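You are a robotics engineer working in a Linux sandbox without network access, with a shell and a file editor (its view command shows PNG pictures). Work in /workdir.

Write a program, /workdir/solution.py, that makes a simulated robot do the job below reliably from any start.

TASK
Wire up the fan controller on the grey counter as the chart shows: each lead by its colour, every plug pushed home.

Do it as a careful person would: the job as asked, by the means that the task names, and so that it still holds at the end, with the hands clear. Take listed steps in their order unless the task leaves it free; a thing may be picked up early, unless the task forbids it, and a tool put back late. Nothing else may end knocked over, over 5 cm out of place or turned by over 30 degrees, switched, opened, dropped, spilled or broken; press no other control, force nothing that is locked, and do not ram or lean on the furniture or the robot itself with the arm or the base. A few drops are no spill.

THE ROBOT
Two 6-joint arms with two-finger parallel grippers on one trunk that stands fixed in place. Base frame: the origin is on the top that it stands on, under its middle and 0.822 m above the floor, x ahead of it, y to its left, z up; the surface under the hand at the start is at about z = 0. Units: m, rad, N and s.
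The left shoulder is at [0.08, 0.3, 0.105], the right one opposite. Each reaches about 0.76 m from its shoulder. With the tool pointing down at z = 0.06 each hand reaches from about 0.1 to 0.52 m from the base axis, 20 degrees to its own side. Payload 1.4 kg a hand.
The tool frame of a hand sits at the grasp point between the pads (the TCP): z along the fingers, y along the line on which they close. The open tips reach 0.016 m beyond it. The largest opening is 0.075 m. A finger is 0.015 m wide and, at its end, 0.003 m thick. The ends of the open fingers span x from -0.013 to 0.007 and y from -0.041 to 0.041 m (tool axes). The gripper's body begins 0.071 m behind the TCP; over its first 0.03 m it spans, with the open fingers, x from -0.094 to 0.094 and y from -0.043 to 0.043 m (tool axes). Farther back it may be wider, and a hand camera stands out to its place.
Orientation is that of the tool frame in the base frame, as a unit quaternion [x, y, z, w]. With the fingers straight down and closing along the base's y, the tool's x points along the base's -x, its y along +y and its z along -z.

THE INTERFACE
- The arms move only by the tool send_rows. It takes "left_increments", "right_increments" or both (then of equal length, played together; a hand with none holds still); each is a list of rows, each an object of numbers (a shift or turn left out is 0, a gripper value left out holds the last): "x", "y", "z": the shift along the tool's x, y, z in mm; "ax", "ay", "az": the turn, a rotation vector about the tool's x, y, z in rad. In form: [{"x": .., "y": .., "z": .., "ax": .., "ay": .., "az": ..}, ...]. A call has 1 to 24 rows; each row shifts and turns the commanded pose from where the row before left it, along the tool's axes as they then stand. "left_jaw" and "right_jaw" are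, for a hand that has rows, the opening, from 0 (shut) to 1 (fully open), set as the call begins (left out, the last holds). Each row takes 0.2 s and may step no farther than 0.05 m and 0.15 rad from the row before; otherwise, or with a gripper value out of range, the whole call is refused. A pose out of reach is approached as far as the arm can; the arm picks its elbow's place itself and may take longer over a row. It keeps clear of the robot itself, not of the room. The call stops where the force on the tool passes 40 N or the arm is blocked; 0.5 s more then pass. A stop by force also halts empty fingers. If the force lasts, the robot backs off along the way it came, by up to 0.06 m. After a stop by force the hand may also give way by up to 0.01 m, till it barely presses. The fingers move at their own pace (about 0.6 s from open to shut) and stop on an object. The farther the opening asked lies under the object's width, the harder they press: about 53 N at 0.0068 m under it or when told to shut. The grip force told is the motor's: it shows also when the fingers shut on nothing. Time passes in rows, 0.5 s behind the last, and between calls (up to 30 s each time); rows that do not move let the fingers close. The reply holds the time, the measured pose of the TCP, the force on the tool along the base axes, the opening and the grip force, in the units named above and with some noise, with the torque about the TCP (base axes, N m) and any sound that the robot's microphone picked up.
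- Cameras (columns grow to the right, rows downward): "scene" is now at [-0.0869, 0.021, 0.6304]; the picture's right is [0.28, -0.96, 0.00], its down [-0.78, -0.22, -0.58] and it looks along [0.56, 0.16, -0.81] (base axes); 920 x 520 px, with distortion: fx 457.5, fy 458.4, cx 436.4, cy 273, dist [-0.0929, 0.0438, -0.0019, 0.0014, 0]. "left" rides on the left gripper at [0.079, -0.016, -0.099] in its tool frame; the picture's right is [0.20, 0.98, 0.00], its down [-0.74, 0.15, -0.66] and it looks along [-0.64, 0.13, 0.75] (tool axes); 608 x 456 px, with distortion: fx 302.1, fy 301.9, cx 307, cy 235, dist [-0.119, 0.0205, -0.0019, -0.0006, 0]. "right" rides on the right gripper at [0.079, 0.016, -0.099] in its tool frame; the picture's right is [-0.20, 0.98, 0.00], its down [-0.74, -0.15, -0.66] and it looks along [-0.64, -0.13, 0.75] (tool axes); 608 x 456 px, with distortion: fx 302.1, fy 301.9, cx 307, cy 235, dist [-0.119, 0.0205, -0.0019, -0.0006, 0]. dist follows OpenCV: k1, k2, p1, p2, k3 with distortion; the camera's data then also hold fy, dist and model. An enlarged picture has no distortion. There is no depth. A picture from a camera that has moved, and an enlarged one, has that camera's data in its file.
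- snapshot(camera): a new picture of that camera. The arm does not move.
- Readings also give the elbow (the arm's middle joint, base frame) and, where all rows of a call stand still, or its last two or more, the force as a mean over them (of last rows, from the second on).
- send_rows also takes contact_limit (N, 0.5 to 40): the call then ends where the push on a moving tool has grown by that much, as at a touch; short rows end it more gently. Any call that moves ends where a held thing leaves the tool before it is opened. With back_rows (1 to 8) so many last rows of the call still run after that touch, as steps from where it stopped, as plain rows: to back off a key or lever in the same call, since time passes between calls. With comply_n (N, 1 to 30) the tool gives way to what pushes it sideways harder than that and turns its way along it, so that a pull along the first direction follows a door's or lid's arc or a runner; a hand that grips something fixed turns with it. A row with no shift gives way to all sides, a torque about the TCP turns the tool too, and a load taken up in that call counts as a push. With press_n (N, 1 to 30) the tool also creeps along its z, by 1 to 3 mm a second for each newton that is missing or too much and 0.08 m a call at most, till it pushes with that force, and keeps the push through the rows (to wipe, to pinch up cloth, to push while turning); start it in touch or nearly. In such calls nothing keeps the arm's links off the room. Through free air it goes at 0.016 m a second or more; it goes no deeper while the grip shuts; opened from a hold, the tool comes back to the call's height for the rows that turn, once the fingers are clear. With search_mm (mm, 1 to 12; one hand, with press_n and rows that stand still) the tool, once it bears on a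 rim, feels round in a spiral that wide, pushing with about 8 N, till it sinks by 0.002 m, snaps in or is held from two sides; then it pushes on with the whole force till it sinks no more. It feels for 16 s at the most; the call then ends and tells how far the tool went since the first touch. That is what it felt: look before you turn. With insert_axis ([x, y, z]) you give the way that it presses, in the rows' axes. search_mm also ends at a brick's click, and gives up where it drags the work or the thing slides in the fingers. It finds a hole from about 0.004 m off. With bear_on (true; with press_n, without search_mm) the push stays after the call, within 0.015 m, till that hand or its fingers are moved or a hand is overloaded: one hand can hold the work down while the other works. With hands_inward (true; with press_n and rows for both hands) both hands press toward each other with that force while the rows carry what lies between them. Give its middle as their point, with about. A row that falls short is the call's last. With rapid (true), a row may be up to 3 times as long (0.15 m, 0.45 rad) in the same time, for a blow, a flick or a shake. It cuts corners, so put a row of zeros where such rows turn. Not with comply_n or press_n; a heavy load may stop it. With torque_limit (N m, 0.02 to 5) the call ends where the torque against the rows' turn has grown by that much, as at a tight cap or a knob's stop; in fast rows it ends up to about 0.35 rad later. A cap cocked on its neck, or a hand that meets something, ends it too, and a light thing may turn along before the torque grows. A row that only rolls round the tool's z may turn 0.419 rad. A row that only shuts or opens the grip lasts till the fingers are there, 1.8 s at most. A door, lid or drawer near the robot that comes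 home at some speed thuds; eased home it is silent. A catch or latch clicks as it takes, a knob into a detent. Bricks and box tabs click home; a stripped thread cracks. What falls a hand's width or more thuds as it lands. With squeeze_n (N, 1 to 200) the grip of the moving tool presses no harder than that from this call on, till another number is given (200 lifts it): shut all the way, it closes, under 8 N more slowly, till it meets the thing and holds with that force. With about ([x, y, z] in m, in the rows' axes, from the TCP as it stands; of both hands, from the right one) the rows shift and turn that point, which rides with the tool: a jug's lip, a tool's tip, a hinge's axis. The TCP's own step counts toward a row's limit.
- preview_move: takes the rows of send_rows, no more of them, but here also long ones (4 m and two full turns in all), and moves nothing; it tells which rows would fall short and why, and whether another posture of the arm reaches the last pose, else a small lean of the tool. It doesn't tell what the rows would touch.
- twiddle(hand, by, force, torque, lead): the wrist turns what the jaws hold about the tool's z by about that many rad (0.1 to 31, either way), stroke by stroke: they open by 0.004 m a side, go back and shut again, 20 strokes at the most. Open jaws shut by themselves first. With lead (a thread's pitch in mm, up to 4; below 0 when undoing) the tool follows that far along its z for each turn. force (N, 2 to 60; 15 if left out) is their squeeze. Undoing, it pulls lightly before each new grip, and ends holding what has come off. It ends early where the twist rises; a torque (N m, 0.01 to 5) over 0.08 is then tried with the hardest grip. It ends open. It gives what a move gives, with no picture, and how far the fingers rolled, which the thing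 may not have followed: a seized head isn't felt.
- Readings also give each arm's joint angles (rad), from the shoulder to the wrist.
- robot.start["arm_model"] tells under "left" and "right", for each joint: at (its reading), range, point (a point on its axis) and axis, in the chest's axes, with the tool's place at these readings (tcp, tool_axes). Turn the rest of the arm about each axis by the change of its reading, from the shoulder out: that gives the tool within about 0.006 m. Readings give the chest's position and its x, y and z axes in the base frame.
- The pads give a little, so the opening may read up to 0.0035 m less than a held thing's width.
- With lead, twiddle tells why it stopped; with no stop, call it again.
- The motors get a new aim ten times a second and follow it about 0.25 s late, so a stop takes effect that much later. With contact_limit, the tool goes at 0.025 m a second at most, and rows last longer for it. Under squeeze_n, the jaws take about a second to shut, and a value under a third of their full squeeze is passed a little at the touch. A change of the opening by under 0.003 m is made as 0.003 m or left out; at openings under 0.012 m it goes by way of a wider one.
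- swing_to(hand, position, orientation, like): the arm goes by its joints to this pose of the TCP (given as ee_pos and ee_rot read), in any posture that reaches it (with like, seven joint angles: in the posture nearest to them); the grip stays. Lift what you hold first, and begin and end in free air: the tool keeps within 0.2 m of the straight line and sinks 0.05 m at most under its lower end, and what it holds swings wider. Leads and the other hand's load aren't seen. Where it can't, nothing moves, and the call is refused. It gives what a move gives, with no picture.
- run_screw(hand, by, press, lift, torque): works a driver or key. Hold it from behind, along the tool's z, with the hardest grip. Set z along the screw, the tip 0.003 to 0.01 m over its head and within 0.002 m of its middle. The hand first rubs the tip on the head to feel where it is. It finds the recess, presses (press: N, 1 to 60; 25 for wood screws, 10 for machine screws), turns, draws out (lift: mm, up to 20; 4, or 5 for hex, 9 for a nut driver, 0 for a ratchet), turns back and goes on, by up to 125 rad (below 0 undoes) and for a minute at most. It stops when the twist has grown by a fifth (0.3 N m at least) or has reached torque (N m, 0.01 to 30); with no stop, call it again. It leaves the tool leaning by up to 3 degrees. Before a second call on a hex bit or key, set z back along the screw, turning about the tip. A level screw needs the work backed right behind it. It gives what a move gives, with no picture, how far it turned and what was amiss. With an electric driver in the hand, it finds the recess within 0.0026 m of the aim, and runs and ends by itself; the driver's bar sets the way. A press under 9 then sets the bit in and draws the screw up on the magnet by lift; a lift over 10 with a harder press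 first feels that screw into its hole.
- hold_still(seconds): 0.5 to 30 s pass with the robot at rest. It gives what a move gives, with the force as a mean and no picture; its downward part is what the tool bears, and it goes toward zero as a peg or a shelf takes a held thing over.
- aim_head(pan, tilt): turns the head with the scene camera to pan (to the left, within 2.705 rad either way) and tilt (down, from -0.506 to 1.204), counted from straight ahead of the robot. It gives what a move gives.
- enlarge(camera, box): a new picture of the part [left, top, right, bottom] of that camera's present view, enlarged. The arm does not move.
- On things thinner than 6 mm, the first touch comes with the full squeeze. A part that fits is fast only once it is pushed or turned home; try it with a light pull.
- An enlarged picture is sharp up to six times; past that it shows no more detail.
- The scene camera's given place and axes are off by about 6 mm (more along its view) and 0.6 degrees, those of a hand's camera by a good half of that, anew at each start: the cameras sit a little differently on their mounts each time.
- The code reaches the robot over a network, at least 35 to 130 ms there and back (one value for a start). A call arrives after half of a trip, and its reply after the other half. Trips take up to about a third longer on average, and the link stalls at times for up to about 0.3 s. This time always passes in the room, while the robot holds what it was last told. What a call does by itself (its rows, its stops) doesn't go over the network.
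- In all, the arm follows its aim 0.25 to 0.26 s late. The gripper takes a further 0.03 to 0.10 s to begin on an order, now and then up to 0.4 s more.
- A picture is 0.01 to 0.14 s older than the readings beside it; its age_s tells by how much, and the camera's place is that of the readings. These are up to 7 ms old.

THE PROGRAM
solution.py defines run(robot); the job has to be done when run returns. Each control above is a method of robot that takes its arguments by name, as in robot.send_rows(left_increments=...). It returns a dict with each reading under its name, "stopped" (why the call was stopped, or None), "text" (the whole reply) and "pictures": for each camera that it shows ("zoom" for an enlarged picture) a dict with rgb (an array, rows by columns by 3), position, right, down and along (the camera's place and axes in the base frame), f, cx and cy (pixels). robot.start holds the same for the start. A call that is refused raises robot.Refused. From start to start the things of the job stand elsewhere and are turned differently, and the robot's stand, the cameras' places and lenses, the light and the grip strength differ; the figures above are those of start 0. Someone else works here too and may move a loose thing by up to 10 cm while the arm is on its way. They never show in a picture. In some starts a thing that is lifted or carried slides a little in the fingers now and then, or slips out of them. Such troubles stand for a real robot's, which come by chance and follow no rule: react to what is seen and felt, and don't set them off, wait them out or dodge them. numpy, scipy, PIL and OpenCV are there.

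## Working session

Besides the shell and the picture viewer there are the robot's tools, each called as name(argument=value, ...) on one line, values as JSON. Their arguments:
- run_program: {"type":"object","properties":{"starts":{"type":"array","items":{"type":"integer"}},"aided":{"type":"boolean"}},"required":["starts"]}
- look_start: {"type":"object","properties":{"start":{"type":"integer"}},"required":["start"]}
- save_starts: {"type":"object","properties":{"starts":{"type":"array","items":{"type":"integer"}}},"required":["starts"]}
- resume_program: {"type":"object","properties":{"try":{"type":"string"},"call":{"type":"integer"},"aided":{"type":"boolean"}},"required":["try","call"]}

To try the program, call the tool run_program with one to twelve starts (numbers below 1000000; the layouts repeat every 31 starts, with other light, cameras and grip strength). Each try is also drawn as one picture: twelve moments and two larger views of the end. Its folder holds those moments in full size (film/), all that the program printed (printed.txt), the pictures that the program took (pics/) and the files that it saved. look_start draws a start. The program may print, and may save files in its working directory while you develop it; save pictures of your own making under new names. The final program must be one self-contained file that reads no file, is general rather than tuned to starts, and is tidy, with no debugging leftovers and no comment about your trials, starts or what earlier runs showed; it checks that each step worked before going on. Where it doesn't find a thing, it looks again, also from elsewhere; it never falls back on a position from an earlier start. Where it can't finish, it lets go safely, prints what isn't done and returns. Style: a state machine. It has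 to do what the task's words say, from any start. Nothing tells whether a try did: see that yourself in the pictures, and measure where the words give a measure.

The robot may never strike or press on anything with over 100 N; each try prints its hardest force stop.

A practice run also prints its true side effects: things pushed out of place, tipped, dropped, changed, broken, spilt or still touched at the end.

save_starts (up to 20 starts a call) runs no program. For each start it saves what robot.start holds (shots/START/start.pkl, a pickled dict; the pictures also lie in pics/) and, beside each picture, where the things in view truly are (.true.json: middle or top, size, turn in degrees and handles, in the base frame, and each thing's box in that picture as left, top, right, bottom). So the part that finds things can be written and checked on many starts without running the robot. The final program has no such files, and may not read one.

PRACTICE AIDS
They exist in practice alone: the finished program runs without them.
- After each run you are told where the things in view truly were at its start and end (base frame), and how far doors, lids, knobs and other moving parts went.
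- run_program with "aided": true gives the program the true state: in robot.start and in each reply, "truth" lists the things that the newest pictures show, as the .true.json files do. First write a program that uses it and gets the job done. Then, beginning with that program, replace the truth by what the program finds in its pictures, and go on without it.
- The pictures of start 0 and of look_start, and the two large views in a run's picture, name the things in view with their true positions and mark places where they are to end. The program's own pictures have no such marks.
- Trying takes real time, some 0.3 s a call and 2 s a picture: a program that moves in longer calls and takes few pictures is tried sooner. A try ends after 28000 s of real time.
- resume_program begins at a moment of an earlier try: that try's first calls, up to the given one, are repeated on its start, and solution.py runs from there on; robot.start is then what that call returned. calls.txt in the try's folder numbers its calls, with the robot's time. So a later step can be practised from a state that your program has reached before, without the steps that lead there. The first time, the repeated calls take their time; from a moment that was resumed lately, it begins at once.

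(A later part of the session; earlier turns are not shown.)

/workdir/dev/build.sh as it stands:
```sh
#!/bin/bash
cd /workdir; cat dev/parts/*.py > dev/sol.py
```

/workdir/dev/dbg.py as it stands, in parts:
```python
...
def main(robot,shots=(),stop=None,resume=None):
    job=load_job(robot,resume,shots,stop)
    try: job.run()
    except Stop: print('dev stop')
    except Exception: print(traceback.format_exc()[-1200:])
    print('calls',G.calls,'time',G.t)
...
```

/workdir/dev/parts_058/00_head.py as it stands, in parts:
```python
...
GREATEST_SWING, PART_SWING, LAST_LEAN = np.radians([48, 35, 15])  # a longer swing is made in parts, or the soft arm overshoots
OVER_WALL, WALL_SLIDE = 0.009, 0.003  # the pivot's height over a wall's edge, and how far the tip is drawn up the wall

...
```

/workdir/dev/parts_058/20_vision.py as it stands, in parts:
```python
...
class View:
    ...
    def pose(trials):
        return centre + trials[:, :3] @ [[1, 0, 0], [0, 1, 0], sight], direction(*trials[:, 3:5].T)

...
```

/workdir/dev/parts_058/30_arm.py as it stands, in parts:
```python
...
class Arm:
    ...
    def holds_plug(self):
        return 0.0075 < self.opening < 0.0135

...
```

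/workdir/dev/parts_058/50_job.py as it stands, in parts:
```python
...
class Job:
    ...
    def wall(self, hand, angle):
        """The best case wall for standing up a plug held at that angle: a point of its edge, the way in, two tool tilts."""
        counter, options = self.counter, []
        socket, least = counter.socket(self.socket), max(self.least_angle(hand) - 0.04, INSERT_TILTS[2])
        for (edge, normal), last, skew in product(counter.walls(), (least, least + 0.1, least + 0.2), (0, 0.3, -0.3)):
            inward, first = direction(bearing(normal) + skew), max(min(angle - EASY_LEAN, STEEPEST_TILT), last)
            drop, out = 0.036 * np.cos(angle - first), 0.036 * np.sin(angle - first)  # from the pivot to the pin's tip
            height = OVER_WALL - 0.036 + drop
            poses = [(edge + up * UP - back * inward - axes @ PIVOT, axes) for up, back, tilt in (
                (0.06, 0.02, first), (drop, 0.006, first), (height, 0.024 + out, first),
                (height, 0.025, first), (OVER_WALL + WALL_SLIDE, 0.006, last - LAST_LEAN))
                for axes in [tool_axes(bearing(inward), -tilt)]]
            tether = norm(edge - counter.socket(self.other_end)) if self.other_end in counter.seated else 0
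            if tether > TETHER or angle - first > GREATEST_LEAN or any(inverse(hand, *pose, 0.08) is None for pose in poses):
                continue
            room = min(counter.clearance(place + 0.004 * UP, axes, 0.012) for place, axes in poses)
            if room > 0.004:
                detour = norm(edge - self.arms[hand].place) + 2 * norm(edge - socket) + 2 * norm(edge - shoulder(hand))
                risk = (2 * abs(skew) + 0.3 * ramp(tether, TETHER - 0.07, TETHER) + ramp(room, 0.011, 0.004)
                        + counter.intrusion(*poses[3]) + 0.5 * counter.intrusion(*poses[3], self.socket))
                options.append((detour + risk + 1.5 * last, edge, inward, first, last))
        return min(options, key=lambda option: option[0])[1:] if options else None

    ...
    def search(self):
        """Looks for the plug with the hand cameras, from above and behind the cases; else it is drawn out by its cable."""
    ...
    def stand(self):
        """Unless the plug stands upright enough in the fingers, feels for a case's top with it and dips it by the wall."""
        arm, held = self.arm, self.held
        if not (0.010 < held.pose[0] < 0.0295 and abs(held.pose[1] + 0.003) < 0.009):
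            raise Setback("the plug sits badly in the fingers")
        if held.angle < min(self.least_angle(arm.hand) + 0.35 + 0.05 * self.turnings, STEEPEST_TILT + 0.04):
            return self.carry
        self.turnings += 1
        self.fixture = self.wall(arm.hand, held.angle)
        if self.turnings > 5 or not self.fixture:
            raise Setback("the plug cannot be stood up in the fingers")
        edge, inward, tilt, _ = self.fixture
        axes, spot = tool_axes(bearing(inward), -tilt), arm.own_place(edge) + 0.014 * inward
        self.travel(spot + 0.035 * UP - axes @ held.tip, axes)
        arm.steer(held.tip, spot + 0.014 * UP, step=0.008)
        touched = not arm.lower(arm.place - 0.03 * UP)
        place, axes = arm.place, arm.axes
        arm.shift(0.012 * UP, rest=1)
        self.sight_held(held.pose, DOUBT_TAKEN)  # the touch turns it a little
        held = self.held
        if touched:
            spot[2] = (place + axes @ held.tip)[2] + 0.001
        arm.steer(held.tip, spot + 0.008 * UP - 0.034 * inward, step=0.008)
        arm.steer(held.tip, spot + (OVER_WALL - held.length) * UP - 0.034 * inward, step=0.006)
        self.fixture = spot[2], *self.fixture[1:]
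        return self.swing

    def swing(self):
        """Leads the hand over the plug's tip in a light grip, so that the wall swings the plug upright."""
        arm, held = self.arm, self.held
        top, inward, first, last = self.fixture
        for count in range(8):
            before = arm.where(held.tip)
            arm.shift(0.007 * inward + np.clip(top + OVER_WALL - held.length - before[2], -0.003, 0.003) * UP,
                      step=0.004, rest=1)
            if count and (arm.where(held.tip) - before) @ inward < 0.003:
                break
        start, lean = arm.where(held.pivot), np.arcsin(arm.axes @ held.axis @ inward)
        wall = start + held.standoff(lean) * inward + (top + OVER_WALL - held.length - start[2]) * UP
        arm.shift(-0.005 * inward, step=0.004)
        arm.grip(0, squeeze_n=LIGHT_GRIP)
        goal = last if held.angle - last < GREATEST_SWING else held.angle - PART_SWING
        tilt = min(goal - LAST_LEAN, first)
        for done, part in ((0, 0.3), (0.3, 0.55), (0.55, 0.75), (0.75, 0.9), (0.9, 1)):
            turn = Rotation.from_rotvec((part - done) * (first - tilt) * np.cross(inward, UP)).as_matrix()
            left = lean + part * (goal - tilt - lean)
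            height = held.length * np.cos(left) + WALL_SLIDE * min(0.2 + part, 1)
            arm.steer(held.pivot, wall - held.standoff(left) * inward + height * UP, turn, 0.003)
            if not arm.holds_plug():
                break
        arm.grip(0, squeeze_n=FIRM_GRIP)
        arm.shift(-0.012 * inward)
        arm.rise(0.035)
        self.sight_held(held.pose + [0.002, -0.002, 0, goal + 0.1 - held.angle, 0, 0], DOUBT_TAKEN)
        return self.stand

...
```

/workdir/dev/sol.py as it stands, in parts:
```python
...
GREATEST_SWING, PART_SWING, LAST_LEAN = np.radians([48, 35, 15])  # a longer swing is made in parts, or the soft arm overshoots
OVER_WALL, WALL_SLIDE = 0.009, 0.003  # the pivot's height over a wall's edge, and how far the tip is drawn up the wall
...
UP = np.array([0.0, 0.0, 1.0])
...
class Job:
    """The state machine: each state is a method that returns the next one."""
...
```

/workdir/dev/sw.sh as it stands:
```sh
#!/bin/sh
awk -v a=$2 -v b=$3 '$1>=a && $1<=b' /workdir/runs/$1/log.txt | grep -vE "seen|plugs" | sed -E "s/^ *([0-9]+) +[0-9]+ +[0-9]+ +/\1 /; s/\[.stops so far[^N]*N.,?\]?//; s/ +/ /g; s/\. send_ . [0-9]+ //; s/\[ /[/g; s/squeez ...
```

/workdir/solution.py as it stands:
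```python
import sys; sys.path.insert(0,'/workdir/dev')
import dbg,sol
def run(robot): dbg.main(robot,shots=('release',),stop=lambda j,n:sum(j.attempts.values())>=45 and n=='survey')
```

```bash
cd /workdir && python - <<'E'
import cv2,glob,numpy as np
def im(r,n,k='held'):
    f=sorted(glob.glob('/workdir/runs/%s/dbg/%04d_%s*'%(r,n,k)))[0]
    a=cv2.resize(cv2.imread(f),(486,365),interpolation=cv2.INTER_AREA); cv2.putText(a,'%s %d'%(r[9:],n),(4,18),0,0.6,(255,255,0),2); return a
L=[im('058_start94',1158,'find'),im('058_start94',1161),im('058_start94',1171),im('058_start97',1254,'find'),im('058_start97',1257),im('058_start97',1267)]
cv2.imwrite('/workdir/view/m0.png',np.vstack([np.hstack(L[:3]),np.hstack(L[3:])]))
E
python - <<'E'
import re,glob,numpy as np
# every swing of runs 053/058: pose before, after
rows=[]
for f in sorted(glob.glob('/workdir/runs/058_*/log.txt')):
    hist=[];cur=None
    for l in open(f):
        if re.search(r'  held \d',l):
            m=list(map(float,re.findall(r'-?[\d.]+',l.split('held')[1]))); h=(m[1],m[2],m[4])
            last=h
        if '== stand' in l:
            if cur: cur.append(last); rows.append(cur); cur=None
            pre=last
        if '== swing' in l: cur=[f.split('/')[-2][9:],l.split()[0],l.split()[-1][0],pre,last]
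        if '!!' in l and cur: cur.append(None); rows.append(cur); cur=None
pz=lambda h:11+(h[0]-26)*np.cos(np.radians(h[2]))-h[1]*np.sin(np.radians(h[2]))
px=lambda h:1+(h[0]-26)*np.sin(np.radians(h[2]))+h[1]*np.cos(np.radians(h[2]))
rows.sort(key=lambda r:-pz(r[4]))
print(len(rows))
for r in rows[:12]+[r for r in rows[12:] if r[5] is None or r[5][2]>r[4][2]]: print(r[:3],'pz %.1f>%.1f px %.1f'%(pz(r[3]),pz(r[4]),px(r[4])),r[3],r[4],r[5])
d=np.array([np.subtract(r[4],r[3]) for r in rows]); print('touch change',np.percentile(d,[5,50,95],axis=0).round(1))
E
```

```text
115
['97', '1269', 'r'] pz 14.2>16.5 px -12.5 (17.4, -9.6, 56.2) (17.1, -11.6, 59.6) None
['119', '377', 'l'] pz 14.5>16.3 px -5.9 (23.7, -6.6, 49.6) (24.3, -8.5, 48.9) (27.6, -8.4, 24.3)
['119', '78', 'r'] pz 14.0>16.3 px -6.2 (22.3, -5.7, 59.3) (22.3, -8.1, 60.7) (25.4, -7.5, 25.6)
['94', '1173', 'r'] pz 13.4>15.9 px -10.1 (19.5, -7.5, 54.8) (19.1, -10.0, 58.6) None
['119', '706', 'l'] pz 15.3>15.6 px -5.7 (22.9, -7.3, 55.8) (22.7, -7.5, 58.3) (25.7, -6.9, 22.9)
['119', '1055', 'l'] pz 14.9>15.4 px -5.7 (21.6, -6.5, 64.1) (22.1, -7.0, 62.7) (26.4, -8.3, 25.4)
['119', '474', 'l'] pz 14.0>15.4 px -7.8 (23.1, -8.0, 40.4) (23.1, -9.4, 43.8) (24.4, -8.1, 21.7)
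['113', '1301', 'l'] pz 15.3>15.3 px -3.5 (24.0, -5.9, 62.5) (23.9, -5.8, 63.7) (28.4, -6.9, 17.9)
['115', '45', 'l'] pz 14.4>14.8 px -1.9 (25.8, -4.3, 55.2) (25.7, -4.8, 56.7) (27.4, -4.7, 28.5)
['119', '54', 'r'] pz 14.5>14.7 px -4.3 (20.9, -3.7, 87.3) (20.6, -3.6, 91.6) (22.3, -5.7, 59.3)
['95', '1397', 'r'] pz 13.9>14.7 px -4.8 (23.4, -5.6, 52.7) (23.4, -6.4, 54.5) (24.5, -5.0, 35.6)
['94', '1218', 'r'] pz 12.4>14.6 px -7.5 (20.5, -5.2, 57.2) (20.7, -7.6, 57.7) (22.6, -6.4, 26.5)
['115', '1612', 'r'] pz 12.4>13.8 px -5.5 (19.9, -2.9, 76.3) (20.1, -3.8, 80.4) None
['113', '1231', 'l'] pz 9.3>12.0 px -2.6 (23.2, -0.3, 46.1) (24.0, -3.2, 47.6) None
['113', '1458', 'l'] pz 16.0>12.0 px -0.7 (22.3, -5.6, 81.9) (24.4, -1.1, 85.6) (23.7, 0.1, 131.1)
['113', '716', 'r'] pz 12.2>11.9 px -3.2 (22.6, -3.1, 62.7) (22.7, -2.8, 62.1) None
['113', '98', 'r'] pz 11.0>10.9 px -4.9 (22.1, -4.5, 41.1) (22.0, -4.4, 41.4) (22.1, -4.9, 41.6)
touch change [[-0.4 -2.4 -1.4]
 [ 0.  -0.2  1. ]
 [ 1.1  2.6  4.3]]
```

View /workdir/view/m0.png

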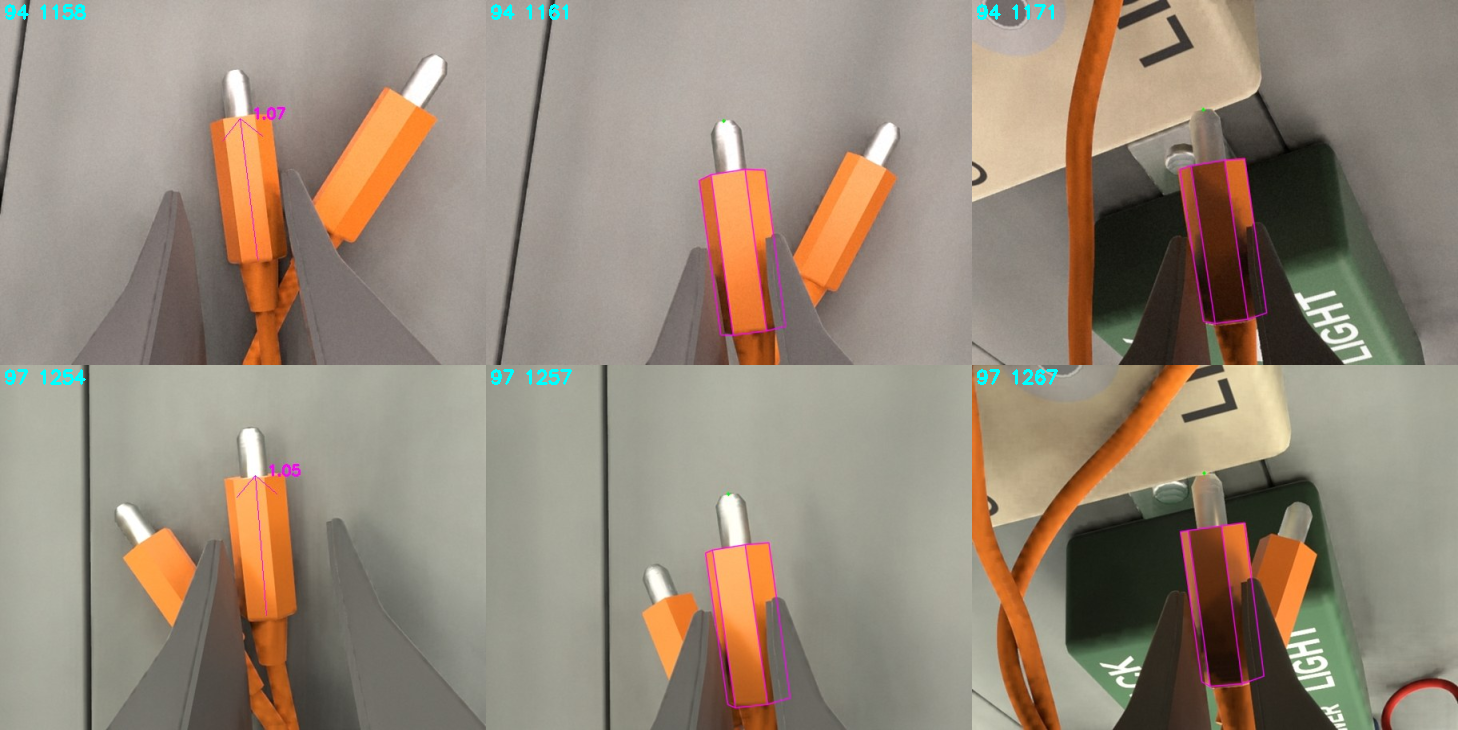

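```bash
cd /workdir && sh dev/sw.sh 058_start115 1612 1626 | cut -c1-70; sh dev/sw.sh 058_start113 716 730| cut -c1-70; sh dev/sw.sh 058_start113 1231 1244| cut -c1-70; sh dev/sw.sh 058_start113 1458 1476| cut -c1-70; python - <<'E'
import cv2,glob,numpy as np
def im(r,n,k='held'):
    f=[f for f in sorted(glob.glob('/workdir/runs/%s/dbg/*_%s*'%(r,k))) if int(f.split('/')[-1][:4])<=n][-1]
    a=cv2.resize(cv2.imread(f),(400,300),interpolation=cv2.INTER_AREA); cv2.putText(a,'%s %s'%(r[9:],f.split('/')[-1][:4]),(4,18),0,0.6,(255,255,0),2); return a
L=[im('058_start115',1612),im('058_start113',716),im('058_start113',1231),im('058_start113',1458)]
cv2.imwrite('/workdir/view/m0.png',np.hstack(L))
E
```

```text
1612 p [501 -64 52] F [0. -0 0] w 9 
1612 == swing red battery POWER right
1613 p [500 -72 46. ] F [1 0 0. ] w 9 
1614 p [504 -78 47] F [0 0 0. ] w 9 
1615 p [504 -85 51] F [2 0 0] w 9 
1616 p [503 -88 51] F [1 3. -2] w 9 
1617 p [502 -85 52] F [-0 0 -0] w 9 
1618 {'sq': 6, j: 0.0} p [503 -85 53] F [-0 0 0. ] w 10 
1619 p [506 -86 59] F [-1 1 -1] w 10  [3,-12]
1620 p [504 -87 61] F [-1 2 0] w 10  [10,-14]
1621 p [503 -91 62] F [-1 2 0] w 11  [14,-14]
1622 p [501 -105 60] F [-2 1 -0] w 10  [5,-11]
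1623 p [504. -101 64] F [-2 -0 -1. ] w 10  [1,-10]
1624 {'sq': 200, j: 0.0} p [503 -103 63] F [1. 0 0] w 0 ['stopped in r
1625 p [505 -90. 65] F [-2 -0 -0] w 0 
1626 p [505 -90 99] F [-3. -1 -0] w 0 
1626 !! Setback the plug has left the fingers
1626 == recover red battery POWER right

716 p [517 -170. 54. ] F [-0 -1 0] w 10 
716 == swing red battery POWER right
717 p [515 -176 48] F [1 -0 0. ] w 10 
718 p [514 -183 49] F [2 0 0. ] w 10 
719 p [514 -190 53. ] F [3 1. 0] w 10 
720 p [511. -192 52] F [3. 1 -0] w 10 
721 p [511 -189 53] F [-1 0 -0] w 10 
722 {'sq': 6, j: 0.0} p [513 -189 56] F [-2 0 0] w 11 
723 p [513 -189 57] F [-0 1 -0] w 11  [1.,-1]
724 p [512 -188 58] F [-2 3 -0] w 11  [8.,-1]
725 p [510 -190 60] F [-1 4 0] w 11  [13,-2]
726 p [510 -193 61] F [-2 5. 0] w 11  [17,-2]
727 p [507. -205 60. ] F [-1. 3 4] w 9  [8,-0]
728 {'sq': 200, j: 0.0} p [504 -217. 59] F [-0 1 2] w 0 
729 p [508 -207 59] F [-1 -0 0] w 0 
730 p [508 -207 83. ] F [-2 -0 0. ] w 0 ['stopped in row 3 (right hand
730 !! Setback the plug has left the fingers
730 == recover red battery POWER right

1231 p [311 283 56] F [-0 -1 0] w 9 
1231 == swing white controller ALARM left
1232 p [311. 277 54] F [0 -0 -0] w 9 
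1233 p [310 270 52] F [-0 0 0] w 9 
1234 p [310. 268 53] F [-1. 1 -1. ] w 9 
1235 p [310 271 54] F [0 -0 -0] w 9 
1236 {'sq': 6, j: 0.0} p [310 271 53] F [-2 -0 -0] w 10 
1237 p [310 270 58] F [1 0 -1] w 10  [5,-2]
1238 p [310. 271 58] F [0 3 -1. ] w 10  [12,-1]
1239 p [310 269. 61] F [-0 5. 0] w 10  [18,-1]
1240 p [309 267 62] F [1 6 2] w 10  [24,-1.
1241 p [310 239 65] F [-0 -0 -0] w 0 ['stopped in row 4 (left hand): t
1242 {'sq': 200, j: 0.0} p [310 239 65] F [0 -0 -0] w 0 
1243 p [310 250 64] F [1 -0 -0] w 0 
1244 p [311 251 98. ] F [-0 -0 -0] w 0 
1244 !! Setback the plug has left the fingers
1244 == recover white controller ALARM left

1458 p [447. 229 59] F [-8 -3 10] w 9 
1458 == swing white buzzer ALARM left
1459 p [446 229 58] F [-6 -3 13] w 9 
1460 p [445 229 58] F [-5 -3 14] w 9 
1461 p [446 229 57. ] F [-10. -3 14] w 9 
1462 {'sq': 6, j: 0.0} p [448 232 54] F [-3 -2 2] w 10 
1463 p [446 232 59] F [-1 -0 0. ] w 10  [6,1]
1464 p [440 232 66] F [0 -0 0] w 10  [10,-1]
1465 p [434 229 67] F [0 1 0] w 10  [12,-2]
1466 p [429 227 67] F [0 0 -1] w 10  [11,-1]
1467 p [428 228. 68] F [0 -0 -0] w 10  [11,-1]
1468 {'sq': 200, j: 0.0} p [428 227 68] F [-0 0 -0] w 9 
1469 p [439 229 70] F [-1 -1 -1] w 9 
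1470 p [440 228 102] F [-0 0. -0] w 9 
1471 held 0.40 [24 -4 -0] [47 -1 20]
1471 held 0.75 [23 0 -0] [131 -0 12]
1471 == stand white buzzer ALARM left
1471 !! Setback the plug cannot be stood up in the fingers
1471 == recover white buzzer ALARM left
1472 {'sq': 200, j: 0.0} p [439 229 102] F [0 -0 -1] w 9 
1473 p [437 227 141] F [0 -0 -0] w 9 
1473 == lay_down white buzzer ALARM left
1474 p [303 371. 64. ] F [0 -0 0] w 9 
1475 p [305 371 58] F [0 0. 1] w 9 
1476 p [304 370 54] F [-0 -0 0] w 9 
```

View /workdir/view/m0.png

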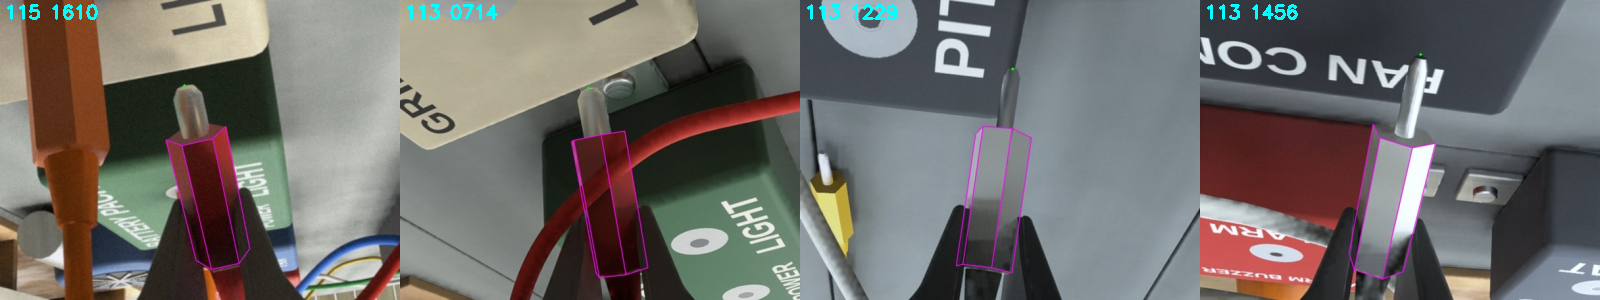

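```bash
cd /workdir && cat > /tmp/q33.py <<'E'
import re,glob,sys,numpy as np
rows=[]
for f in sorted(glob.glob('/workdir/runs/%s_*/log.txt'%sys.argv[1])):
    cur=None
    for l in open(f):
        if re.search(r'  held \d',l):
            m=list(map(float,re.findall(r'-?[\d.]+',l.split('held')[1]))); last=(m[1],m[2],m[4])
        if '== stand' in l and cur: cur['after']=last; rows.append(cur); cur=None
        if '== swing' in l: w=l.split(); cur=dict(run=f.split('/')[-2][9:],n=w[0],hand=w[-1][0],col=w[5][:3],before=last,lead=[],w=[])
        if cur and '  lead' in l: cur['lead'].append(float(re.findall(r'-?[\d.]+',l.split('lead')[1])[0])); cur['w'].append(wid)
        if ' w ' in l and 'send' in l: wid=float(re.search(r' w ([\d.]+)',l)[1])
        if '!!' in l and cur: cur['after']=None; rows.append(cur); cur=None
ml=np.array([max(r['lead']) for r in rows]); print(len(rows),np.percentile(ml,[10,50,75,90,95]).round(1))
for r in sorted(rows,key=lambda r:-max(r['lead']))[:int(sys.argv[2])]: print(r['run'],r['n'],r['hand'],r['col'],'%.0f/%.0f/%.0f'%r['before'],r['after'] and '%.0f/%.0f/%.0f'%r['after'],[round(v) for v in r['lead']],r['w'])
E
python /tmp/q33.py 058 22; grep -n "LIGHT_GRIP" dev/parts_053/00_head.py
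```

```text
115 [ 3.3 15.6 19.8 23.6 25.1]
115 723 l whi 21/-4/63 22/-5/24 [18, 26, 33, 33, 29] [10.6, 10.6, 11.0, 11.0, 10.6]
97 195 l red 20/-5/58 21/-5/42 [10, 17, 23, 29, 32] [10.6, 10.6, 10.6, 10.6, 10.8]
97 524 l whi 19/-0/46 20/-2/32 [9, 15, 22, 28, 32] [11.2, 11.2, 11.2, 11.2, 11.4]
115 588 l whi 20/-6/56 22/-6/28 [17, 24, 28, 31, 30] [11.0, 10.6, 10.6, 11.0, 11.0]
97 369 l blu 19/-2/51 20/-9/35 [15, 22, 25, 24, 23] [10.6, 10.6, 11.0, 10.8, 10.8]
113 1207 l whi 24/-1/86 23/-0/46 [17, 22, 25, 24, 22] [10.9, 10.8, 10.8, 10.8, 10.8]
115 1214 l yel 19/-7/58 22/-9/24 [17, 22, 25, 25, 23] [10.6, 10.6, 11.0, 11.0, 10.6]
94 467 l whi 19/6/78 16/3/41 [14, 20, 24, 25, 25] [11.2, 11.2, 11.2, 11.2, 11.2]
113 1231 l whi 24/-3/48 None [5, 12, 19, 24, 2] [10.4, 10.4, 10.4, 10.4, 0.0]
119 849 l gre 21/-0/54 21/-3/23 [16, 22, 24, 23, 23] [11.0, 11.0, 11.0, 11.0, 10.7]
113 1093 l blu 23/-0/55 22/1/32 [14, 18, 20, 22, 24] [10.7, 10.7, 10.6, 10.6, 10.6]
97 764 l gre 23/-5/65 26/-5/26 [17, 24, 23, 23, 24] [11.0, 11.0, 11.0, 10.8, 10.8]
95 552 l whi 23/-5/64 25/-4/25 [18, 21, 23, 23, 22] [11.1, 11.1, 11.1, 11.2, 11.1]
115 475 l blu 19/-7/45 20/-8/32 [10, 15, 19, 21, 22] [10.6, 10.6, 10.6, 10.6, 10.6]
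115 894 l gre 22/-3/63 23/-6/19 [18, 22, 18, 17, 17] [10.6, 11.0, 11.0, 11.0, 11.0]
119 605 l whi 22/0/52 21/-0/25 [7, 13, 19, 22, 21] [10.7, 10.7, 10.7, 11.0, 11.0]
97 343 l blu 19/2/73 19/-2/50 [14, 17, 19, 20, 22] [10.6, 10.8, 11.0, 10.8, 10.8]
95 72 l red 22/-6/50 23/-6/34 [8, 13, 17, 19, 21] [10.6, 10.8, 10.8, 10.8, 10.8]
95 201 r red 19/-5/69 22/-6/12 [6, 14, 21, 10, 3] [10.6, 10.8, 10.8, 10.9, 10.9]
115 1551 r red 21/-4/75 24/-4/22 [14, 19, 21, 15, 12] [11.4, 11.4, 11.4, 11.0, 11.0]
95 526 l whi 23/-1/93 23/-2/63 [13, 16, 18, 19, 20] [11.1, 11.1, 11.2, 11.2, 11.1]
95 1151 l yel 22/-6/56 26/-8/22 [20, 18, 18, 18, 18] [10.8, 10.9, 10.9, 10.9, 10.9]
68:LIGHT_GRIP, CABLE_GRIP, FIRM_GRIP = 2, 20, 200
```

```bash
cd /workdir && python /tmp/q33.py 053 6; python /tmp/q33.py 051 3; cat /tmp/r57.py; python /tmp/r57.py 056 | tail -15; python /tmp/r57.py 057 | tail -15; sed -n 1,60p dev/swingtest.py
```

```text
90 [ 4.  12.  16.  24.1 26.1]
18 1231 l yel 20/7/65 16/2/30 [18, 21, 26, 28, 29] [10.9, 10.9, 10.9, 10.9, 10.9]
10 1854 l whi 24/-4/67 25/-5/30 [16, 25, 26, 27, 28] [10.5, 10.7, 10.7, 10.7, 10.7]
18 808 l gre 17/-1/70 18/-4/35 [21, 22, 25, 26, 27] [10.9, 10.9, 10.9, 10.9, 10.9]
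18 835 l gre 19/-5/36 19/-6/33 [19, 20, 23, 25, 27] [10.9, 10.9, 10.9, 10.9, 10.9]
1 1312 l gre 21/-3/97 23/-2/44 [-6, 4, 14, 21, 27] [11.2, 12.2, 12.6, 12.6, 13.0]
4 497 l whi 24/-2/88 25/-3/31 [17, 18, 20, 23, 25] [10.6, 10.8, 10.8, 10.8, 10.8]
import glob,re,sys,numpy as np
rows=[]
for f in sorted(glob.glob('runs/%s_start*/log.txt'%sys.argv[1])):
    for l in open(f):
        if 'RESULT' in l:
            p=l.split('RESULT')[1].split()
            v=int(p[0]); c=p[1]; a,last,r,o=map(float,p[2:6]); tag=f.split('/')[1][9:]+':'+l.split()[0]
            if p[6]=='LOST': rows.append((v,c,a,last,r,o,None,None,None,tag))
            else: rows.append((v,c,a,last,r,o,*map(float,p[6:9]),tag))
print(len(rows))
for v in sorted({r[0] for r in rows}):
    R=[r for r in rows if r[0]==v]
    ok=[r for r in R if r[6] is not None]
    d=np.array([r[6]-r[3] for r in ok])
    print(v,len(R),'angle %.0f'%np.mean([r[2] for r in R]),'lost',len(R)-len(ok),'final-last mean %.1f sd %.1f'%(d.mean(),d.std()),'>20:',(d>20).sum(),'reach %.1f>%.1f'%(np.mean([r[4] for r in ok]),np.mean([r[7] for r in ok])),'off %.1f>%.1f'%(np.mean([r[5] for r in ok]),np.mean([r[8] for r in ok])))
    print('    lost:',[(r[9],int(r[2]),int(r[4]),int(r[5])) for r in R if r[6] is None])
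234
0 47 angle 63 lost 9 final-last mean 7.7 sd 6.5 >20: 1 reach 21.3>23.7 off -4.3>-6.2
    lost: [('1:336', 95, 21, 0), ('1:916', 108, 22, 0), ('10:1179', 71, 21, -5), ('11:60', 70, 19, -4), ('18:69', 81, 20, -3), ('18:1865', 58, 21, -1), ('7:60', 57, 21, -5), ('9:356', 57, 22, -9), ('9:1544', 91, 19, -3)]
1 47 angle 66 lost 5 final-last mean 9.4 sd 9.7 >20: 1 reach 21.2>23.5 off -4.2>-5.3
    lost: [('1:971', 69, 19, -10), ('1:1279', 87, 20, 0), ('10:1226', 66, 21, -3), ('18:446', 65, 18, -9), ('9:1587', 73, 20, -3)]
2 47 angle 64 lost 8 final-last mean 9.9 sd 5.7 >20: 1 reach 21.2>23.6 off -4.8>-6.5
    lost: [('1:1423', 87, 18, -2), ('11:883', 72, 20, -9), ('11:1539', 69, 23, -5), ('11:1929', 58, 21, -10), ('4:517', 68, 19, -6), ('4:825', 66, 21, -4), ('4:1943', 67, 19, -10), ('9:1067', 70, 18, -8)]
3 47 angle 67 lost 10 final-last mean 7.2 sd 6.1 >20: 1 reach 21.0>23.3 off -4.3>-6.4
    lost: [('1:226', 70, 21, -5), ('1:1505', 86, 21, -1), ('1:2043', 101, 21, 0), ('10:1823', 65, 21, -4), ('13:1029', 56, 21, -12), ('4:566', 96, 20, -1), ('7:533', 81, 19, -3), ('7:1930', 70, 22, -5), ('9:1126', 84, 24, -3), ('9:1696', 71, 19, -4)]
4 46 angle 68 lost 6 final-last mean 6.1 sd 5.9 >20: 0 reach 21.5>24.0 off -4.3>-6.4
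    lost: [('1:855', 97, 22, 0), ('13:1074', 66, 23, -9), ('4:1703', 91, 19, -1), ('7:1078', 89, 20, -2), ('9:1174', 89, 25, -3), ('9:1437', 90, 21, -1)]
212
0 32 angle 72 lost 5 final-last mean 7.7 sd 9.5 >20: 1 reach 21.0>22.9 off -1.7>-5.0
    lost: [('11:1044', 75, 21, -3), ('18:1682', 77, 20, -3), ('7:355', 70, 18, -3), ('7:762', 71, 19, -8), ('9:696', 72, 22, -6)]
1 32 angle 77 lost 5 final-last mean 5.1 sd 10.4 >20: 1 reach 20.7>22.9 off -2.1>-4.6
    lost: [('1:1655', 87, 21, -2), ('11:212', 83, 22, -3), ('18:1765', 93, 18, -4), ('9:385', 70, 21, -6), ('9:1208', 82, 21, -2)]
2 32 angle 75 lost 0 final-last mean 27.8 sd 21.0 >20: 22 reach 20.6>21.7 off -2.1>-2.9
    lost: []
3 32 angle 73 lost 8 final-last mean 11.3 sd 7.2 >20: 2 reach 15.3>16.6 off -2.0>-6.7
    lost: [('1:542', 69, 19, -1), ('1:1384', 69, 15, -5), ('10:715', 75, 16, -2), ('11:405', 77, 17, -6), ('11:1221', 73, 17, -3), ('13:1982', 68, 15, -7), ('9:131', 84, 14, -4), ('9:1319', 74, 17, -3)]
4 32 angle 79 lost 8 final-last mean 13.1 sd 11.4 >20: 4 reach 16.0>17.8 off -2.5>-6.0
    lost: [('10:767', 78, 16, -2), ('10:1584', 94, 20, -1), ('11:1268', 77, 16, -3), ('11:1668', 86, 18, -1), ('4:1662', 80, 16, -4), ('9:183', 90, 18, -1), ('9:574', 69, 15, -9), ('9:1399', 90, 16, -2)]
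5 32 angle 75 lost 0 final-last mean 5.2 sd 5.0 >20: 0 reach 20.4>21.9 off -2.2>-4.1
    lost: []
6 20 angle 51 lost 1 final-last mean 9.7 sd 6.5 >20: 1 reach 22.1>23.4 off -4.6>-4.9
    lost: [('11:94', 53, 21, -4)]
import sys,time; sys.path.insert(0,'/workdir/dev')
import dbg,sol,numpy as np
VAR=[(5,.0215,0),(12,.0215,0),(25,.0215,0),(5,.017,0),(12,.017,0),(8,.0215,1)]
sol.WALL_SLIDE,sol.LAST_LEAN=.003,.26
class S: n=int(time.time())%6; k=0; stage=0
def setv():
    sol.LIGHT_GRIP,sol.REACH,_=VAR[S.n%6]; sol.Plug.pinch=sol.REACH-sol.BODY/2
setv()
sw=sol.Job.swing
def swing(j):
    v=S.n%6; h=j.held; two=VAR[v][2] and h.angle>np.radians(66) and not S.stage
    if two: j.fixture=(*j.fixture[:3],h.angle-np.radians(35))
    last=j.fixture[3]; head=(v+S.stage,j.colour,*np.degrees([h.angle,last]).round(),*(h.pose[:2]*1000).round())
    try: r=sw(j)
    except sol.Setback as e: dbg.L('RESULT',*head,'LOST'); S.n+=1; S.k+=1; S.stage=0; setv(); raise
    dbg.L('RESULT',*head,np.degrees(j.held.angle).round(),*(j.held.pose[:2]*1000).round(1))
    if two and j.held.angle>np.radians(42): S.stage=1; return j.stand
    S.n+=1; S.k+=1; S.stage=0; setv()
    return j.recover
sol.Job.swing=swing
def step(r,arm,*a,**k):
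    if dbg.G.state=='swing' and arm.holds_plug(): dbg.dump('step',arm.look(sol.PINCH+[0.006,0,0.006],180),(dbg.G.job.held.pose,),None)
dbg.hook(sol.Arm,'steer',step)
sol.Job.carry=lambda j:j.recover
sg=sol.Job.seating_grips
sol.Job.seating_grips=lambda j:{k:c for k,c in sg(j).items() if k[1]>1.3 and k[0]=='left'}
sv=sol.Job.survey
W=list(sol.WIRING); W=[W[0],W[3],W[1],W[4]]
def survey(j):
    S.stage=0; j.failures.clear(); k=sum(j.attempts.values())//3%4; sol.WIRING=[W[k]]
    c=W[k][0]; tot=sum(j.attempts.values()); j.attempts=dict.fromkeys(j.attempts,0); j.attempts['orange']=tot
    r=sv(j); return j.survey if r==j.search else r
sol.Job.survey=survey
def run(robot):
    import io,contextlib
    with contextlib.redirect_stdout(io.StringIO()): dbg.main(robot,shots=(),stop=lambda j,n:n=='survey' and (S.k>=24 or sum(j.attempts.values())>44))Traceback (most recent call last):
  File "/tmp/q33.py", line 13, in <module>
    ml=np.array([max(r['lead']) for r in rows]); print(len(rows),np.percentile(ml,[10,50,75,90,95]).round(1))
                 ~~~^^^^^^^^^^^
ValueError: max() iterable argument is empty
```

```bash
cd /workdir && python - <<'E'
import sys; sys.path.insert(0,'dev'); from ed import *
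# the dip of the tip under the wall's edge becomes the parameter
sub(H,"OVER_WALL, WALL_SLIDE = 0.009, 0.003  # the pivot's height over a wall's edge, and how far the tip is drawn up the wall","WALL_DIP, WALL_SLIDE = 0.027, 0.003  # how far the tip is dipped under a wall's edge, and how far it is drawn up again")
sub(J,"height = OVER_WALL - 0.036 + drop","height = drop - WALL_DIP")
sub(J,"(OVER_WALL + WALL_SLIDE, 0.006, last - LAST_LEAN))","(0.036 - WALL_DIP + WALL_SLIDE, 0.006, last - LAST_LEAN))")
sub(J,"spot + (OVER_WALL - held.length) * UP - 0.034 * inward","spot - WALL_DIP * UP - 0.034 * inward")
sub(J,"np.clip(top + OVER_WALL - held.length - before[2], -0.003, 0.003)","np.clip(top - WALL_DIP - before[2], -0.003, 0.003)")
sub(J,"(top + OVER_WALL - held.length - start[2]) * UP","(top - WALL_DIP - start[2]) * UP")
E
grep -n OVER_WALL dev/parts/*; sh dev/build.sh
cat > dev/swingtest.py <<'E'
import sys,time; sys.path.insert(0,'/workdir/dev')
import dbg,sol,numpy as np
VAR=[.028,.018,.012]
sol.GREATEST_SWING=9
class S: n=int(time.time())%3; k=0
def setv(): sol.WALL_DIP=VAR[S.n%3]
setv()
sw=sol.Job.swing
def swing(j):
    v=S.n%3; h=j.held
    last=j.fixture[3]; head=(v,j.colour,*np.degrees([h.angle,last]).round(),*(h.pose[:2]*1000).round())
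    try: r=sw(j)
    except sol.Setback as e: dbg.L('RESULT',*head,'LOST',j.arm.holds_plug()); S.n+=1; S.k+=1; setv(); raise
    dbg.L('RESULT',*head,np.degrees(j.held.angle).round(),*(j.held.pose[:2]*1000).round(1))
    S.n+=1; S.k+=1; setv()
    return j.recover
sol.Job.swing=swing
sol.Job.carry=lambda j:j.recover
sol.Job.spread_plans=lambda j,p:[]
sg=sol.Job.seating_grips
sol.Job.seating_grips=lambda j:{k:c for k,c in sg(j).items() if k[1]>1.1 and k[0]=='left'}
sv=sol.Job.survey
W=list(sol.WIRING); W=[W[0],W[3],W[1],W[4]]
def survey(j):
    j.tries.clear(); k=sum(j.attempts.values())//3%4; sol.WIRING=[W[k]]
    c=W[k][0]; tot=sum(j.attempts.values()); j.attempts=dict.fromkeys(j.attempts,0); j.attempts['orange']=tot
    r=sv(j); return j.survey if r==j.search else r
sol.Job.survey=survey
def run(robot):
    import io,contextlib
    with contextlib.redirect_stdout(io.StringIO()): dbg.main(robot,shots=(),stop=lambda j,n:n=='survey' and (S.k>=24 or sum(j.attempts.values())>44))
E
cp dev/swingtest.py solution.py
```

```text
(no output)
```

run_program(starts=[113,9,11,7,18,1])

```text
start 113: the program ran to its end; ended at 2376 s after 1663 calls; force stops 0; side effects: none; picture: runs/059_start113/film.png
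truly, at the start (base frame, m): yellow lead middle [0.369, 0.461, 0.002]; yellow plug middle [0.355, 0.329, 0.006], turned -177.0 degrees; yellow plug middle [0.399, 0.331, 0.006], turned 3.0 degrees; green lead middle [0.269, -0.175, 0.002]; green plug middle [0.227, -0.048, 0.006], turned -171.0 degrees; green plug middle [0.27, -0.041, 0.006], turned 9.0 degrees; white lead middle [0.446, -0.166, 0.002]; white plug middle [0.403, -0.04, 0.006], turned -171.0 degrees; white plug middle [0.447, -0.033, 0.006], turned 9.0 degrees; blue lead middle [0.197, 0.326, 0.002]; blue plug middle [0.119, 0.22, 0.006], turned 153.0 degrees; blue plug middle [0.158, 0.2, 0.006], turned 153.0 degrees; red lead middle [0.188, 0.195, 0.002]; red plug middle [0.155, 0.068, 0.006], turned -155.0 degrees; red plug middle [0.195, 0.087, 0.006], turned -155.0 degrees; orange lead middle [0.345, -0.218, 0.002]
truly, at the end (base frame, m): yellow lead middle [0.367, 0.219, 0.039]; yellow plug middle [0.26, 0.174, 0.01], turned 11.0 degrees; yellow plug middle [0.348, 0.307, 0.01], turned -57.0 degrees; green lead middle [0.362, 0.234, 0.036]; green plug middle [0.31, 0.271, 0.009], turned -53.0 degrees; green plug middle [0.383, 0.323, 0.008], turned 0.0 degrees; white lead middle [0.448, -0.167, 0.002]; white plug middle [0.423, -0.041, 0.006], turned 177.0 degrees; white plug middle [0.447, -0.033, 0.006], turned 9.0 degrees; blue lead middle [0.385, 0.084, 0.049]; blue plug middle [0.33, -0.053, 0.008], turned 109.0 degrees; blue plug middle [0.459, 0.142, 0.006], turned -145.0 degrees; red lead middle [0.343, 0.059, 0.043]; red plug middle [0.347, -0.002, 0.011], turned 85.0 degrees; red plug middle [0.328, -0.006, 0.018], turned -30.0 degrees; orange lead middle [0.345, -0.208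, 0.002]

start 9: the program ran to its end; ended at 2095 s after 1493 calls; force stops 0; side effects: none; picture: runs/059_start9/film.png
truly, at the start (base frame, m): yellow lead middle [0.421, 0.453, 0.002]; yellow plug middle [0.35, 0.34, 0.006], turned 157.0 degrees; yellow plug middle [0.391, 0.323, 0.006], turned -23.0 degrees; green lead middle [0.138, -0.134, 0.002]; green plug middle [0.098, -0.007, 0.006], turned -172.0 degrees; green plug middle [0.141, -0.001, 0.006], turned 8.0 degrees; white lead middle [0.416, -0.173, 0.002]; white plug middle [0.4, -0.041, 0.006], turned 177.0 degrees; white plug middle [0.444, -0.043, 0.006], turned -3.0 degrees; blue lead middle [0.258, 0.437, 0.002]; blue plug middle [0.185, 0.327, 0.006], turned 156.0 degrees; blue plug middle [0.226, 0.31, 0.006], turned 156.0 degrees; red lead middle [0.269, 0.138, 0.002]; red plug middle [0.218, 0.025, 0.006], turned 152.0 degrees; red plug middle [0.257, 0.005, 0.006], turned 151.0 degrees; orange lead middle [0.313, -0.222, 0.002]
truly, at the end (base frame, m): yellow lead middle [0.41, 0.258, 0.02]; yellow plug middle [0.429, 0.194, 0.008], turned -153.0 degrees; yellow plug middle [0.28, 0.275, 0.007], turned 161.0 degrees; green lead middle [0.307, 0.241, 0.041]; green plug middle [0.225, 0.353, 0.009], turned -97.0 degrees; green plug middle [0.388, 0.27, 0.006], turned 57.0 degrees; white lead middle [0.416, -0.173, 0.002]; white plug middle [0.4, -0.041, 0.006], turned 177.0 degrees; white plug middle [0.444, -0.043, 0.006], turned -3.0 degrees; blue lead middle [0.506, 0.26, 0.011]; blue plug middle [0.38, 0.294, 0.007], turned 101.0 degrees; red lead middle [0.323, 0.101, 0.053]; red plug middle [0.372, -0.003, 0.019], turned -175.0 degrees; red plug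 middle [0.339, 0.227, 0.046], turned 77.0 degrees; orange lead middle [0.313, -0.223, 0.002]; orange plug middle [0.296, -0.095, 0.006], turned -2.0 degrees

start 11: the program ran to its end; ended at 2309 s after 1697 calls; force stops 0; side effects: none; picture: runs/059_start11/film.png
truly, at the start (base frame, m): yellow lead middle [0.388, 0.48, 0.002]; yellow plug middle [0.359, 0.35, 0.006], turned 177.0 degrees; yellow plug middle [0.403, 0.347, 0.006], turned -3.0 degrees; green lead middle [0.265, -0.211, 0.003]; green plug middle [0.218, -0.085, 0.006], turned 7.0 degrees; green plug middle [0.262, -0.08, 0.006], turned -53.0 degrees; white lead middle [0.423, -0.24, 0.002]; white plug middle [0.395, -0.109, 0.006], turned -178.0 degrees; white plug middle [0.439, -0.108, 0.006], turned 2.0 degrees; blue lead middle [0.19, 0.327, 0.002]; blue plug middle [0.117, 0.218, 0.006], turned 155.0 degrees; blue plug middle [0.157, 0.2, 0.006], turned 155.0 degrees; red lead middle [0.246, 0.198, 0.002]; red plug middle [0.177, 0.086, 0.006], turned 158.0 degrees; red plug middle [0.218, 0.07, 0.006], turned 123.0 degrees; orange lead middle [0.3, -0.207, 0.003]
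truly, at the end (base frame, m): yellow lead middle [0.376, 0.247, 0.047]; yellow plug middle [0.306, 0.356, 0.01], turned -151.0 degrees; yellow plug middle [0.441, 0.243, 0.006], turned 51.0 degrees; green lead middle [0.305, 0.175, 0.042]; green plug middle [0.281, 0.161, 0.007], turned 62.0 degrees; white lead middle [0.423, -0.24, 0.002]; white plug middle [0.396, -0.109, 0.006], turned -177.0 degrees; white plug middle [0.439, -0.108, 0.006], turned 2.0 degrees; blue lead middle [0.273, 0.149, 0.043]; blue plug middle [0.178, 0.266, 0.006], turned 71.0 degrees; blue plug middle [0.244, 0.079, 0.008], turned 27.0 degrees; red lead middle [0.244, 0.155, 0.027]; red plug middle [0.213, 0.143, 0.009], turned 14.0 degrees; red plug middle [0.234, 0.105, 0.006], turned 65.0 degrees; orange lead middle [0.269, 0.064, 0.023]; orange plug middle [0.336, -0.035, 0.016], turned 71.0 degrees

start 7: the program ran to its end; ended at 2034 s after 1528 calls; force stops 0; side effects: none; picture: runs/059_start7/film.png
truly, at the start (base frame, m): yellow lead middle [0.427, 0.486, 0.002]; yellow plug middle [0.412, 0.354, 0.006], turned -177.0 degrees; yellow plug middle [0.456, 0.356, 0.006], turned 3.0 degrees; green lead middle [0.192, -0.169, 0.002]; green plug middle [0.232, -0.042, 0.006], turned 153.0 degrees; green plug middle [0.271, -0.062, 0.006], turned -27.0 degrees; white lead middle [0.421, -0.191, 0.002]; white plug middle [0.394, -0.06, 0.006], turned -178.0 degrees; white plug middle [0.438, -0.058, 0.006], turned 2.0 degrees; blue lead middle [0.203, 0.485, 0.002]; blue plug middle [0.247, 0.362, 0.006], turned -151.0 degrees; blue plug middle [0.286, 0.383, 0.006], turned -151.0 degrees; red lead middle [0.262, 0.164, 0.002]; red plug middle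 [0.229, 0.04, 0.006], turned 169.0 degrees; red plug middle [0.273, 0.032, 0.006], turned 167.0 degrees; orange lead middle [0.356, -0.254, 0.002]
truly, at the end (base frame, m): yellow lead middle [0.336, 0.293, 0.017]; yellow plug middle [0.274, 0.305, 0.008], turned -36.0 degrees; yellow plug middle [0.463, 0.378, 0.006], turned 124.0 degrees; green lead middle [0.309, 0.301, 0.017]; green plug middle [0.193, 0.342, 0.006], turned 151.0 degrees; white lead middle [0.421, -0.191, 0.002]; white plug middle [0.402, -0.062, 0.006], turned -4.0 degrees; white plug middle [0.438, -0.058, 0.006], turned 2.0 degrees; blue lead middle [0.215, 0.123, 0.005]; blue plug middle [0.222, 0.259, 0.009], turned -110.0 degrees; red lead middle [0.238, -0.023, 0.006]; red plug middle [0.215, 0.017, 0.007], turned 122.0 degrees; red plug middle [0.098, 0.005, 0.006], turned 67.0 degrees; orange lead middle [0.356, -0.254, 0.002]; orange plug middle [0.347, -0.123, 0.006], turned 14.0 degrees

start 18: the program ran to its end; ended at 2134 s after 1644 calls; force stops 0; side effects: green lead is still touched; picture: runs/059_start18/film.png
truly, at the start (base frame, m): yellow lead middle [0.411, 0.47, 0.002]; yellow plug middle [0.364, 0.345, 0.006], turned 169.0 degrees; yellow plug middle [0.407, 0.336, 0.006], turned -11.0 degrees; green lead middle [0.143, -0.227, 0.002]; green plug middle [0.122, -0.095, 0.006], turned 180.0 degrees; green plug middle [0.166, -0.095, 0.006], turned -1.0 degrees; white lead middle [0.407, -0.205, 0.002]; white plug middle [0.36, -0.091, 0.006], turned -150.0 degrees; white plug middle [0.398, -0.069, 0.006], turned 30.0 degrees; blue lead middle [0.254, 0.467, 0.002]; blue plug middle [0.218, 0.341, 0.006], turned 17.0 degrees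; blue plug middle [0.261, 0.336, 0.006], turned 173.0 degrees; red lead middle [0.195, 0.25, 0.002]; red plug middle [0.176, 0.149, 0.006], turned 146.0 degrees; red plug middle [0.213, 0.126, 0.006], turned -32.0 degrees; orange lead middle [0.245, -0.117, 0.002]
truly, at the end (base frame, m): yellow lead middle [0.293, 0.385, 0.008]; yellow plug middle [0.372, 0.287, 0.01], turned -24.0 degrees; yellow plug middle [0.198, 0.288, 0.008], turned -77.0 degrees; green lead middle [0.225, 0.324, 0.045]; green plug middle [0.354, 0.275, 0.02], turned -163.0 degrees; white lead middle [0.407, -0.205, 0.002]; white plug middle [0.36, -0.091, 0.006], turned -150.0 degrees; white plug middle [0.398, -0.069, 0.006], turned 30.0 degrees; blue lead middle [0.296, 0.302, 0.027]; blue plug middle [0.176, 0.392, 0.008], turned -47.0 degrees; blue plug middle [0.347, 0.352, 0.006], turned 96.0 degrees; red lead middle [0.116, 0.059, 0.006]; red plug middle [0.131, 0.105, 0.006], turned 72.0 degrees; red plug middle [0.198, 0.065, 0.01], turned -137.0 degrees; orange lead middle [0.258, -0.131, 0.002]; orange plug middle [0.176, -0.012, 0.006], turned -150.0 degrees

start 1: the program ran to its end; ended at 2097 s after 1521 calls; force stops 0; side effects: none; picture: runs/059_start1/film.png
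truly, at the start (base frame, m): yellow lead middle [0.324, 0.489, 0.002]; yellow plug middle [0.358, 0.359, 0.006], turned -156.0 degrees; yellow plug middle [0.398, 0.377, 0.006], turned 24.0 degrees; green lead middle [0.182, -0.105, 0.002]; green plug middle [0.132, 0.019, 0.006], turned -167.0 degrees; green plug middle [0.175, 0.028, 0.006], turned 12.0 degrees; white lead middle [0.356, -0.216, 0.002]; white plug middle [0.406, -0.092, 0.006], turned 149.0 degrees; white plug middle [0.444, -0.115, 0.006], turned -31.0 degrees; blue lead middle [0.198, 0.488, 0.002]; blue plug middle [0.229, 0.36, 0.006], turned -176.0 degrees; red lead middle [0.262, 0.132, 0.002]; red plug middle [0.219, 0.01, 0.006], turned 164.0 degrees; red plug middle [0.262, -0.001, 0.006], turned 163.0 degrees; orange lead middle [0.276, -0.212, 0.002]; orange plug middle [0.293, -0.082, 0.006], turned 163.0 degrees
truly, at the end (base frame, m): yellow lead middle [0.351, 0.465, 0.004]; yellow plug middle [0.335, 0.382, 0.006], turned -95.0 degrees; yellow plug middle [0.479, 0.418, 0.006], turned -100.0 degrees; white lead middle [0.356, -0.216, 0.002]; white plug middle [0.406, -0.092, 0.006], turned 149.0 degrees; white plug middle [0.444, -0.115, 0.006], turned -31.0 degrees; blue lead middle [0.356, 0.134, 0.058]; blue plug middle [0.317, -0.02, 0.011], turned -127.0 degrees; blue plug middle [0.286, 0.254, 0.006], turned 132.0 degrees; red lead middle [0.387, -0.008, 0.023]; red plug middle [0.298, -0.017, 0.007], turned -166.0 degrees; red plug middle [0.298, -0.066, 0.008], turned 165.0 degrees; orange lead middle [0.272, -0.216, 0.002]; orange plug middle [0.26, -0.082, 0.006], turned -179.0 degrees; orange plug middle [0.336, -0.099, 0.006], turned -22.0 degrees; wiring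 chart middle [0.716, 0.123, 0.165], turned -86.0 degrees
```

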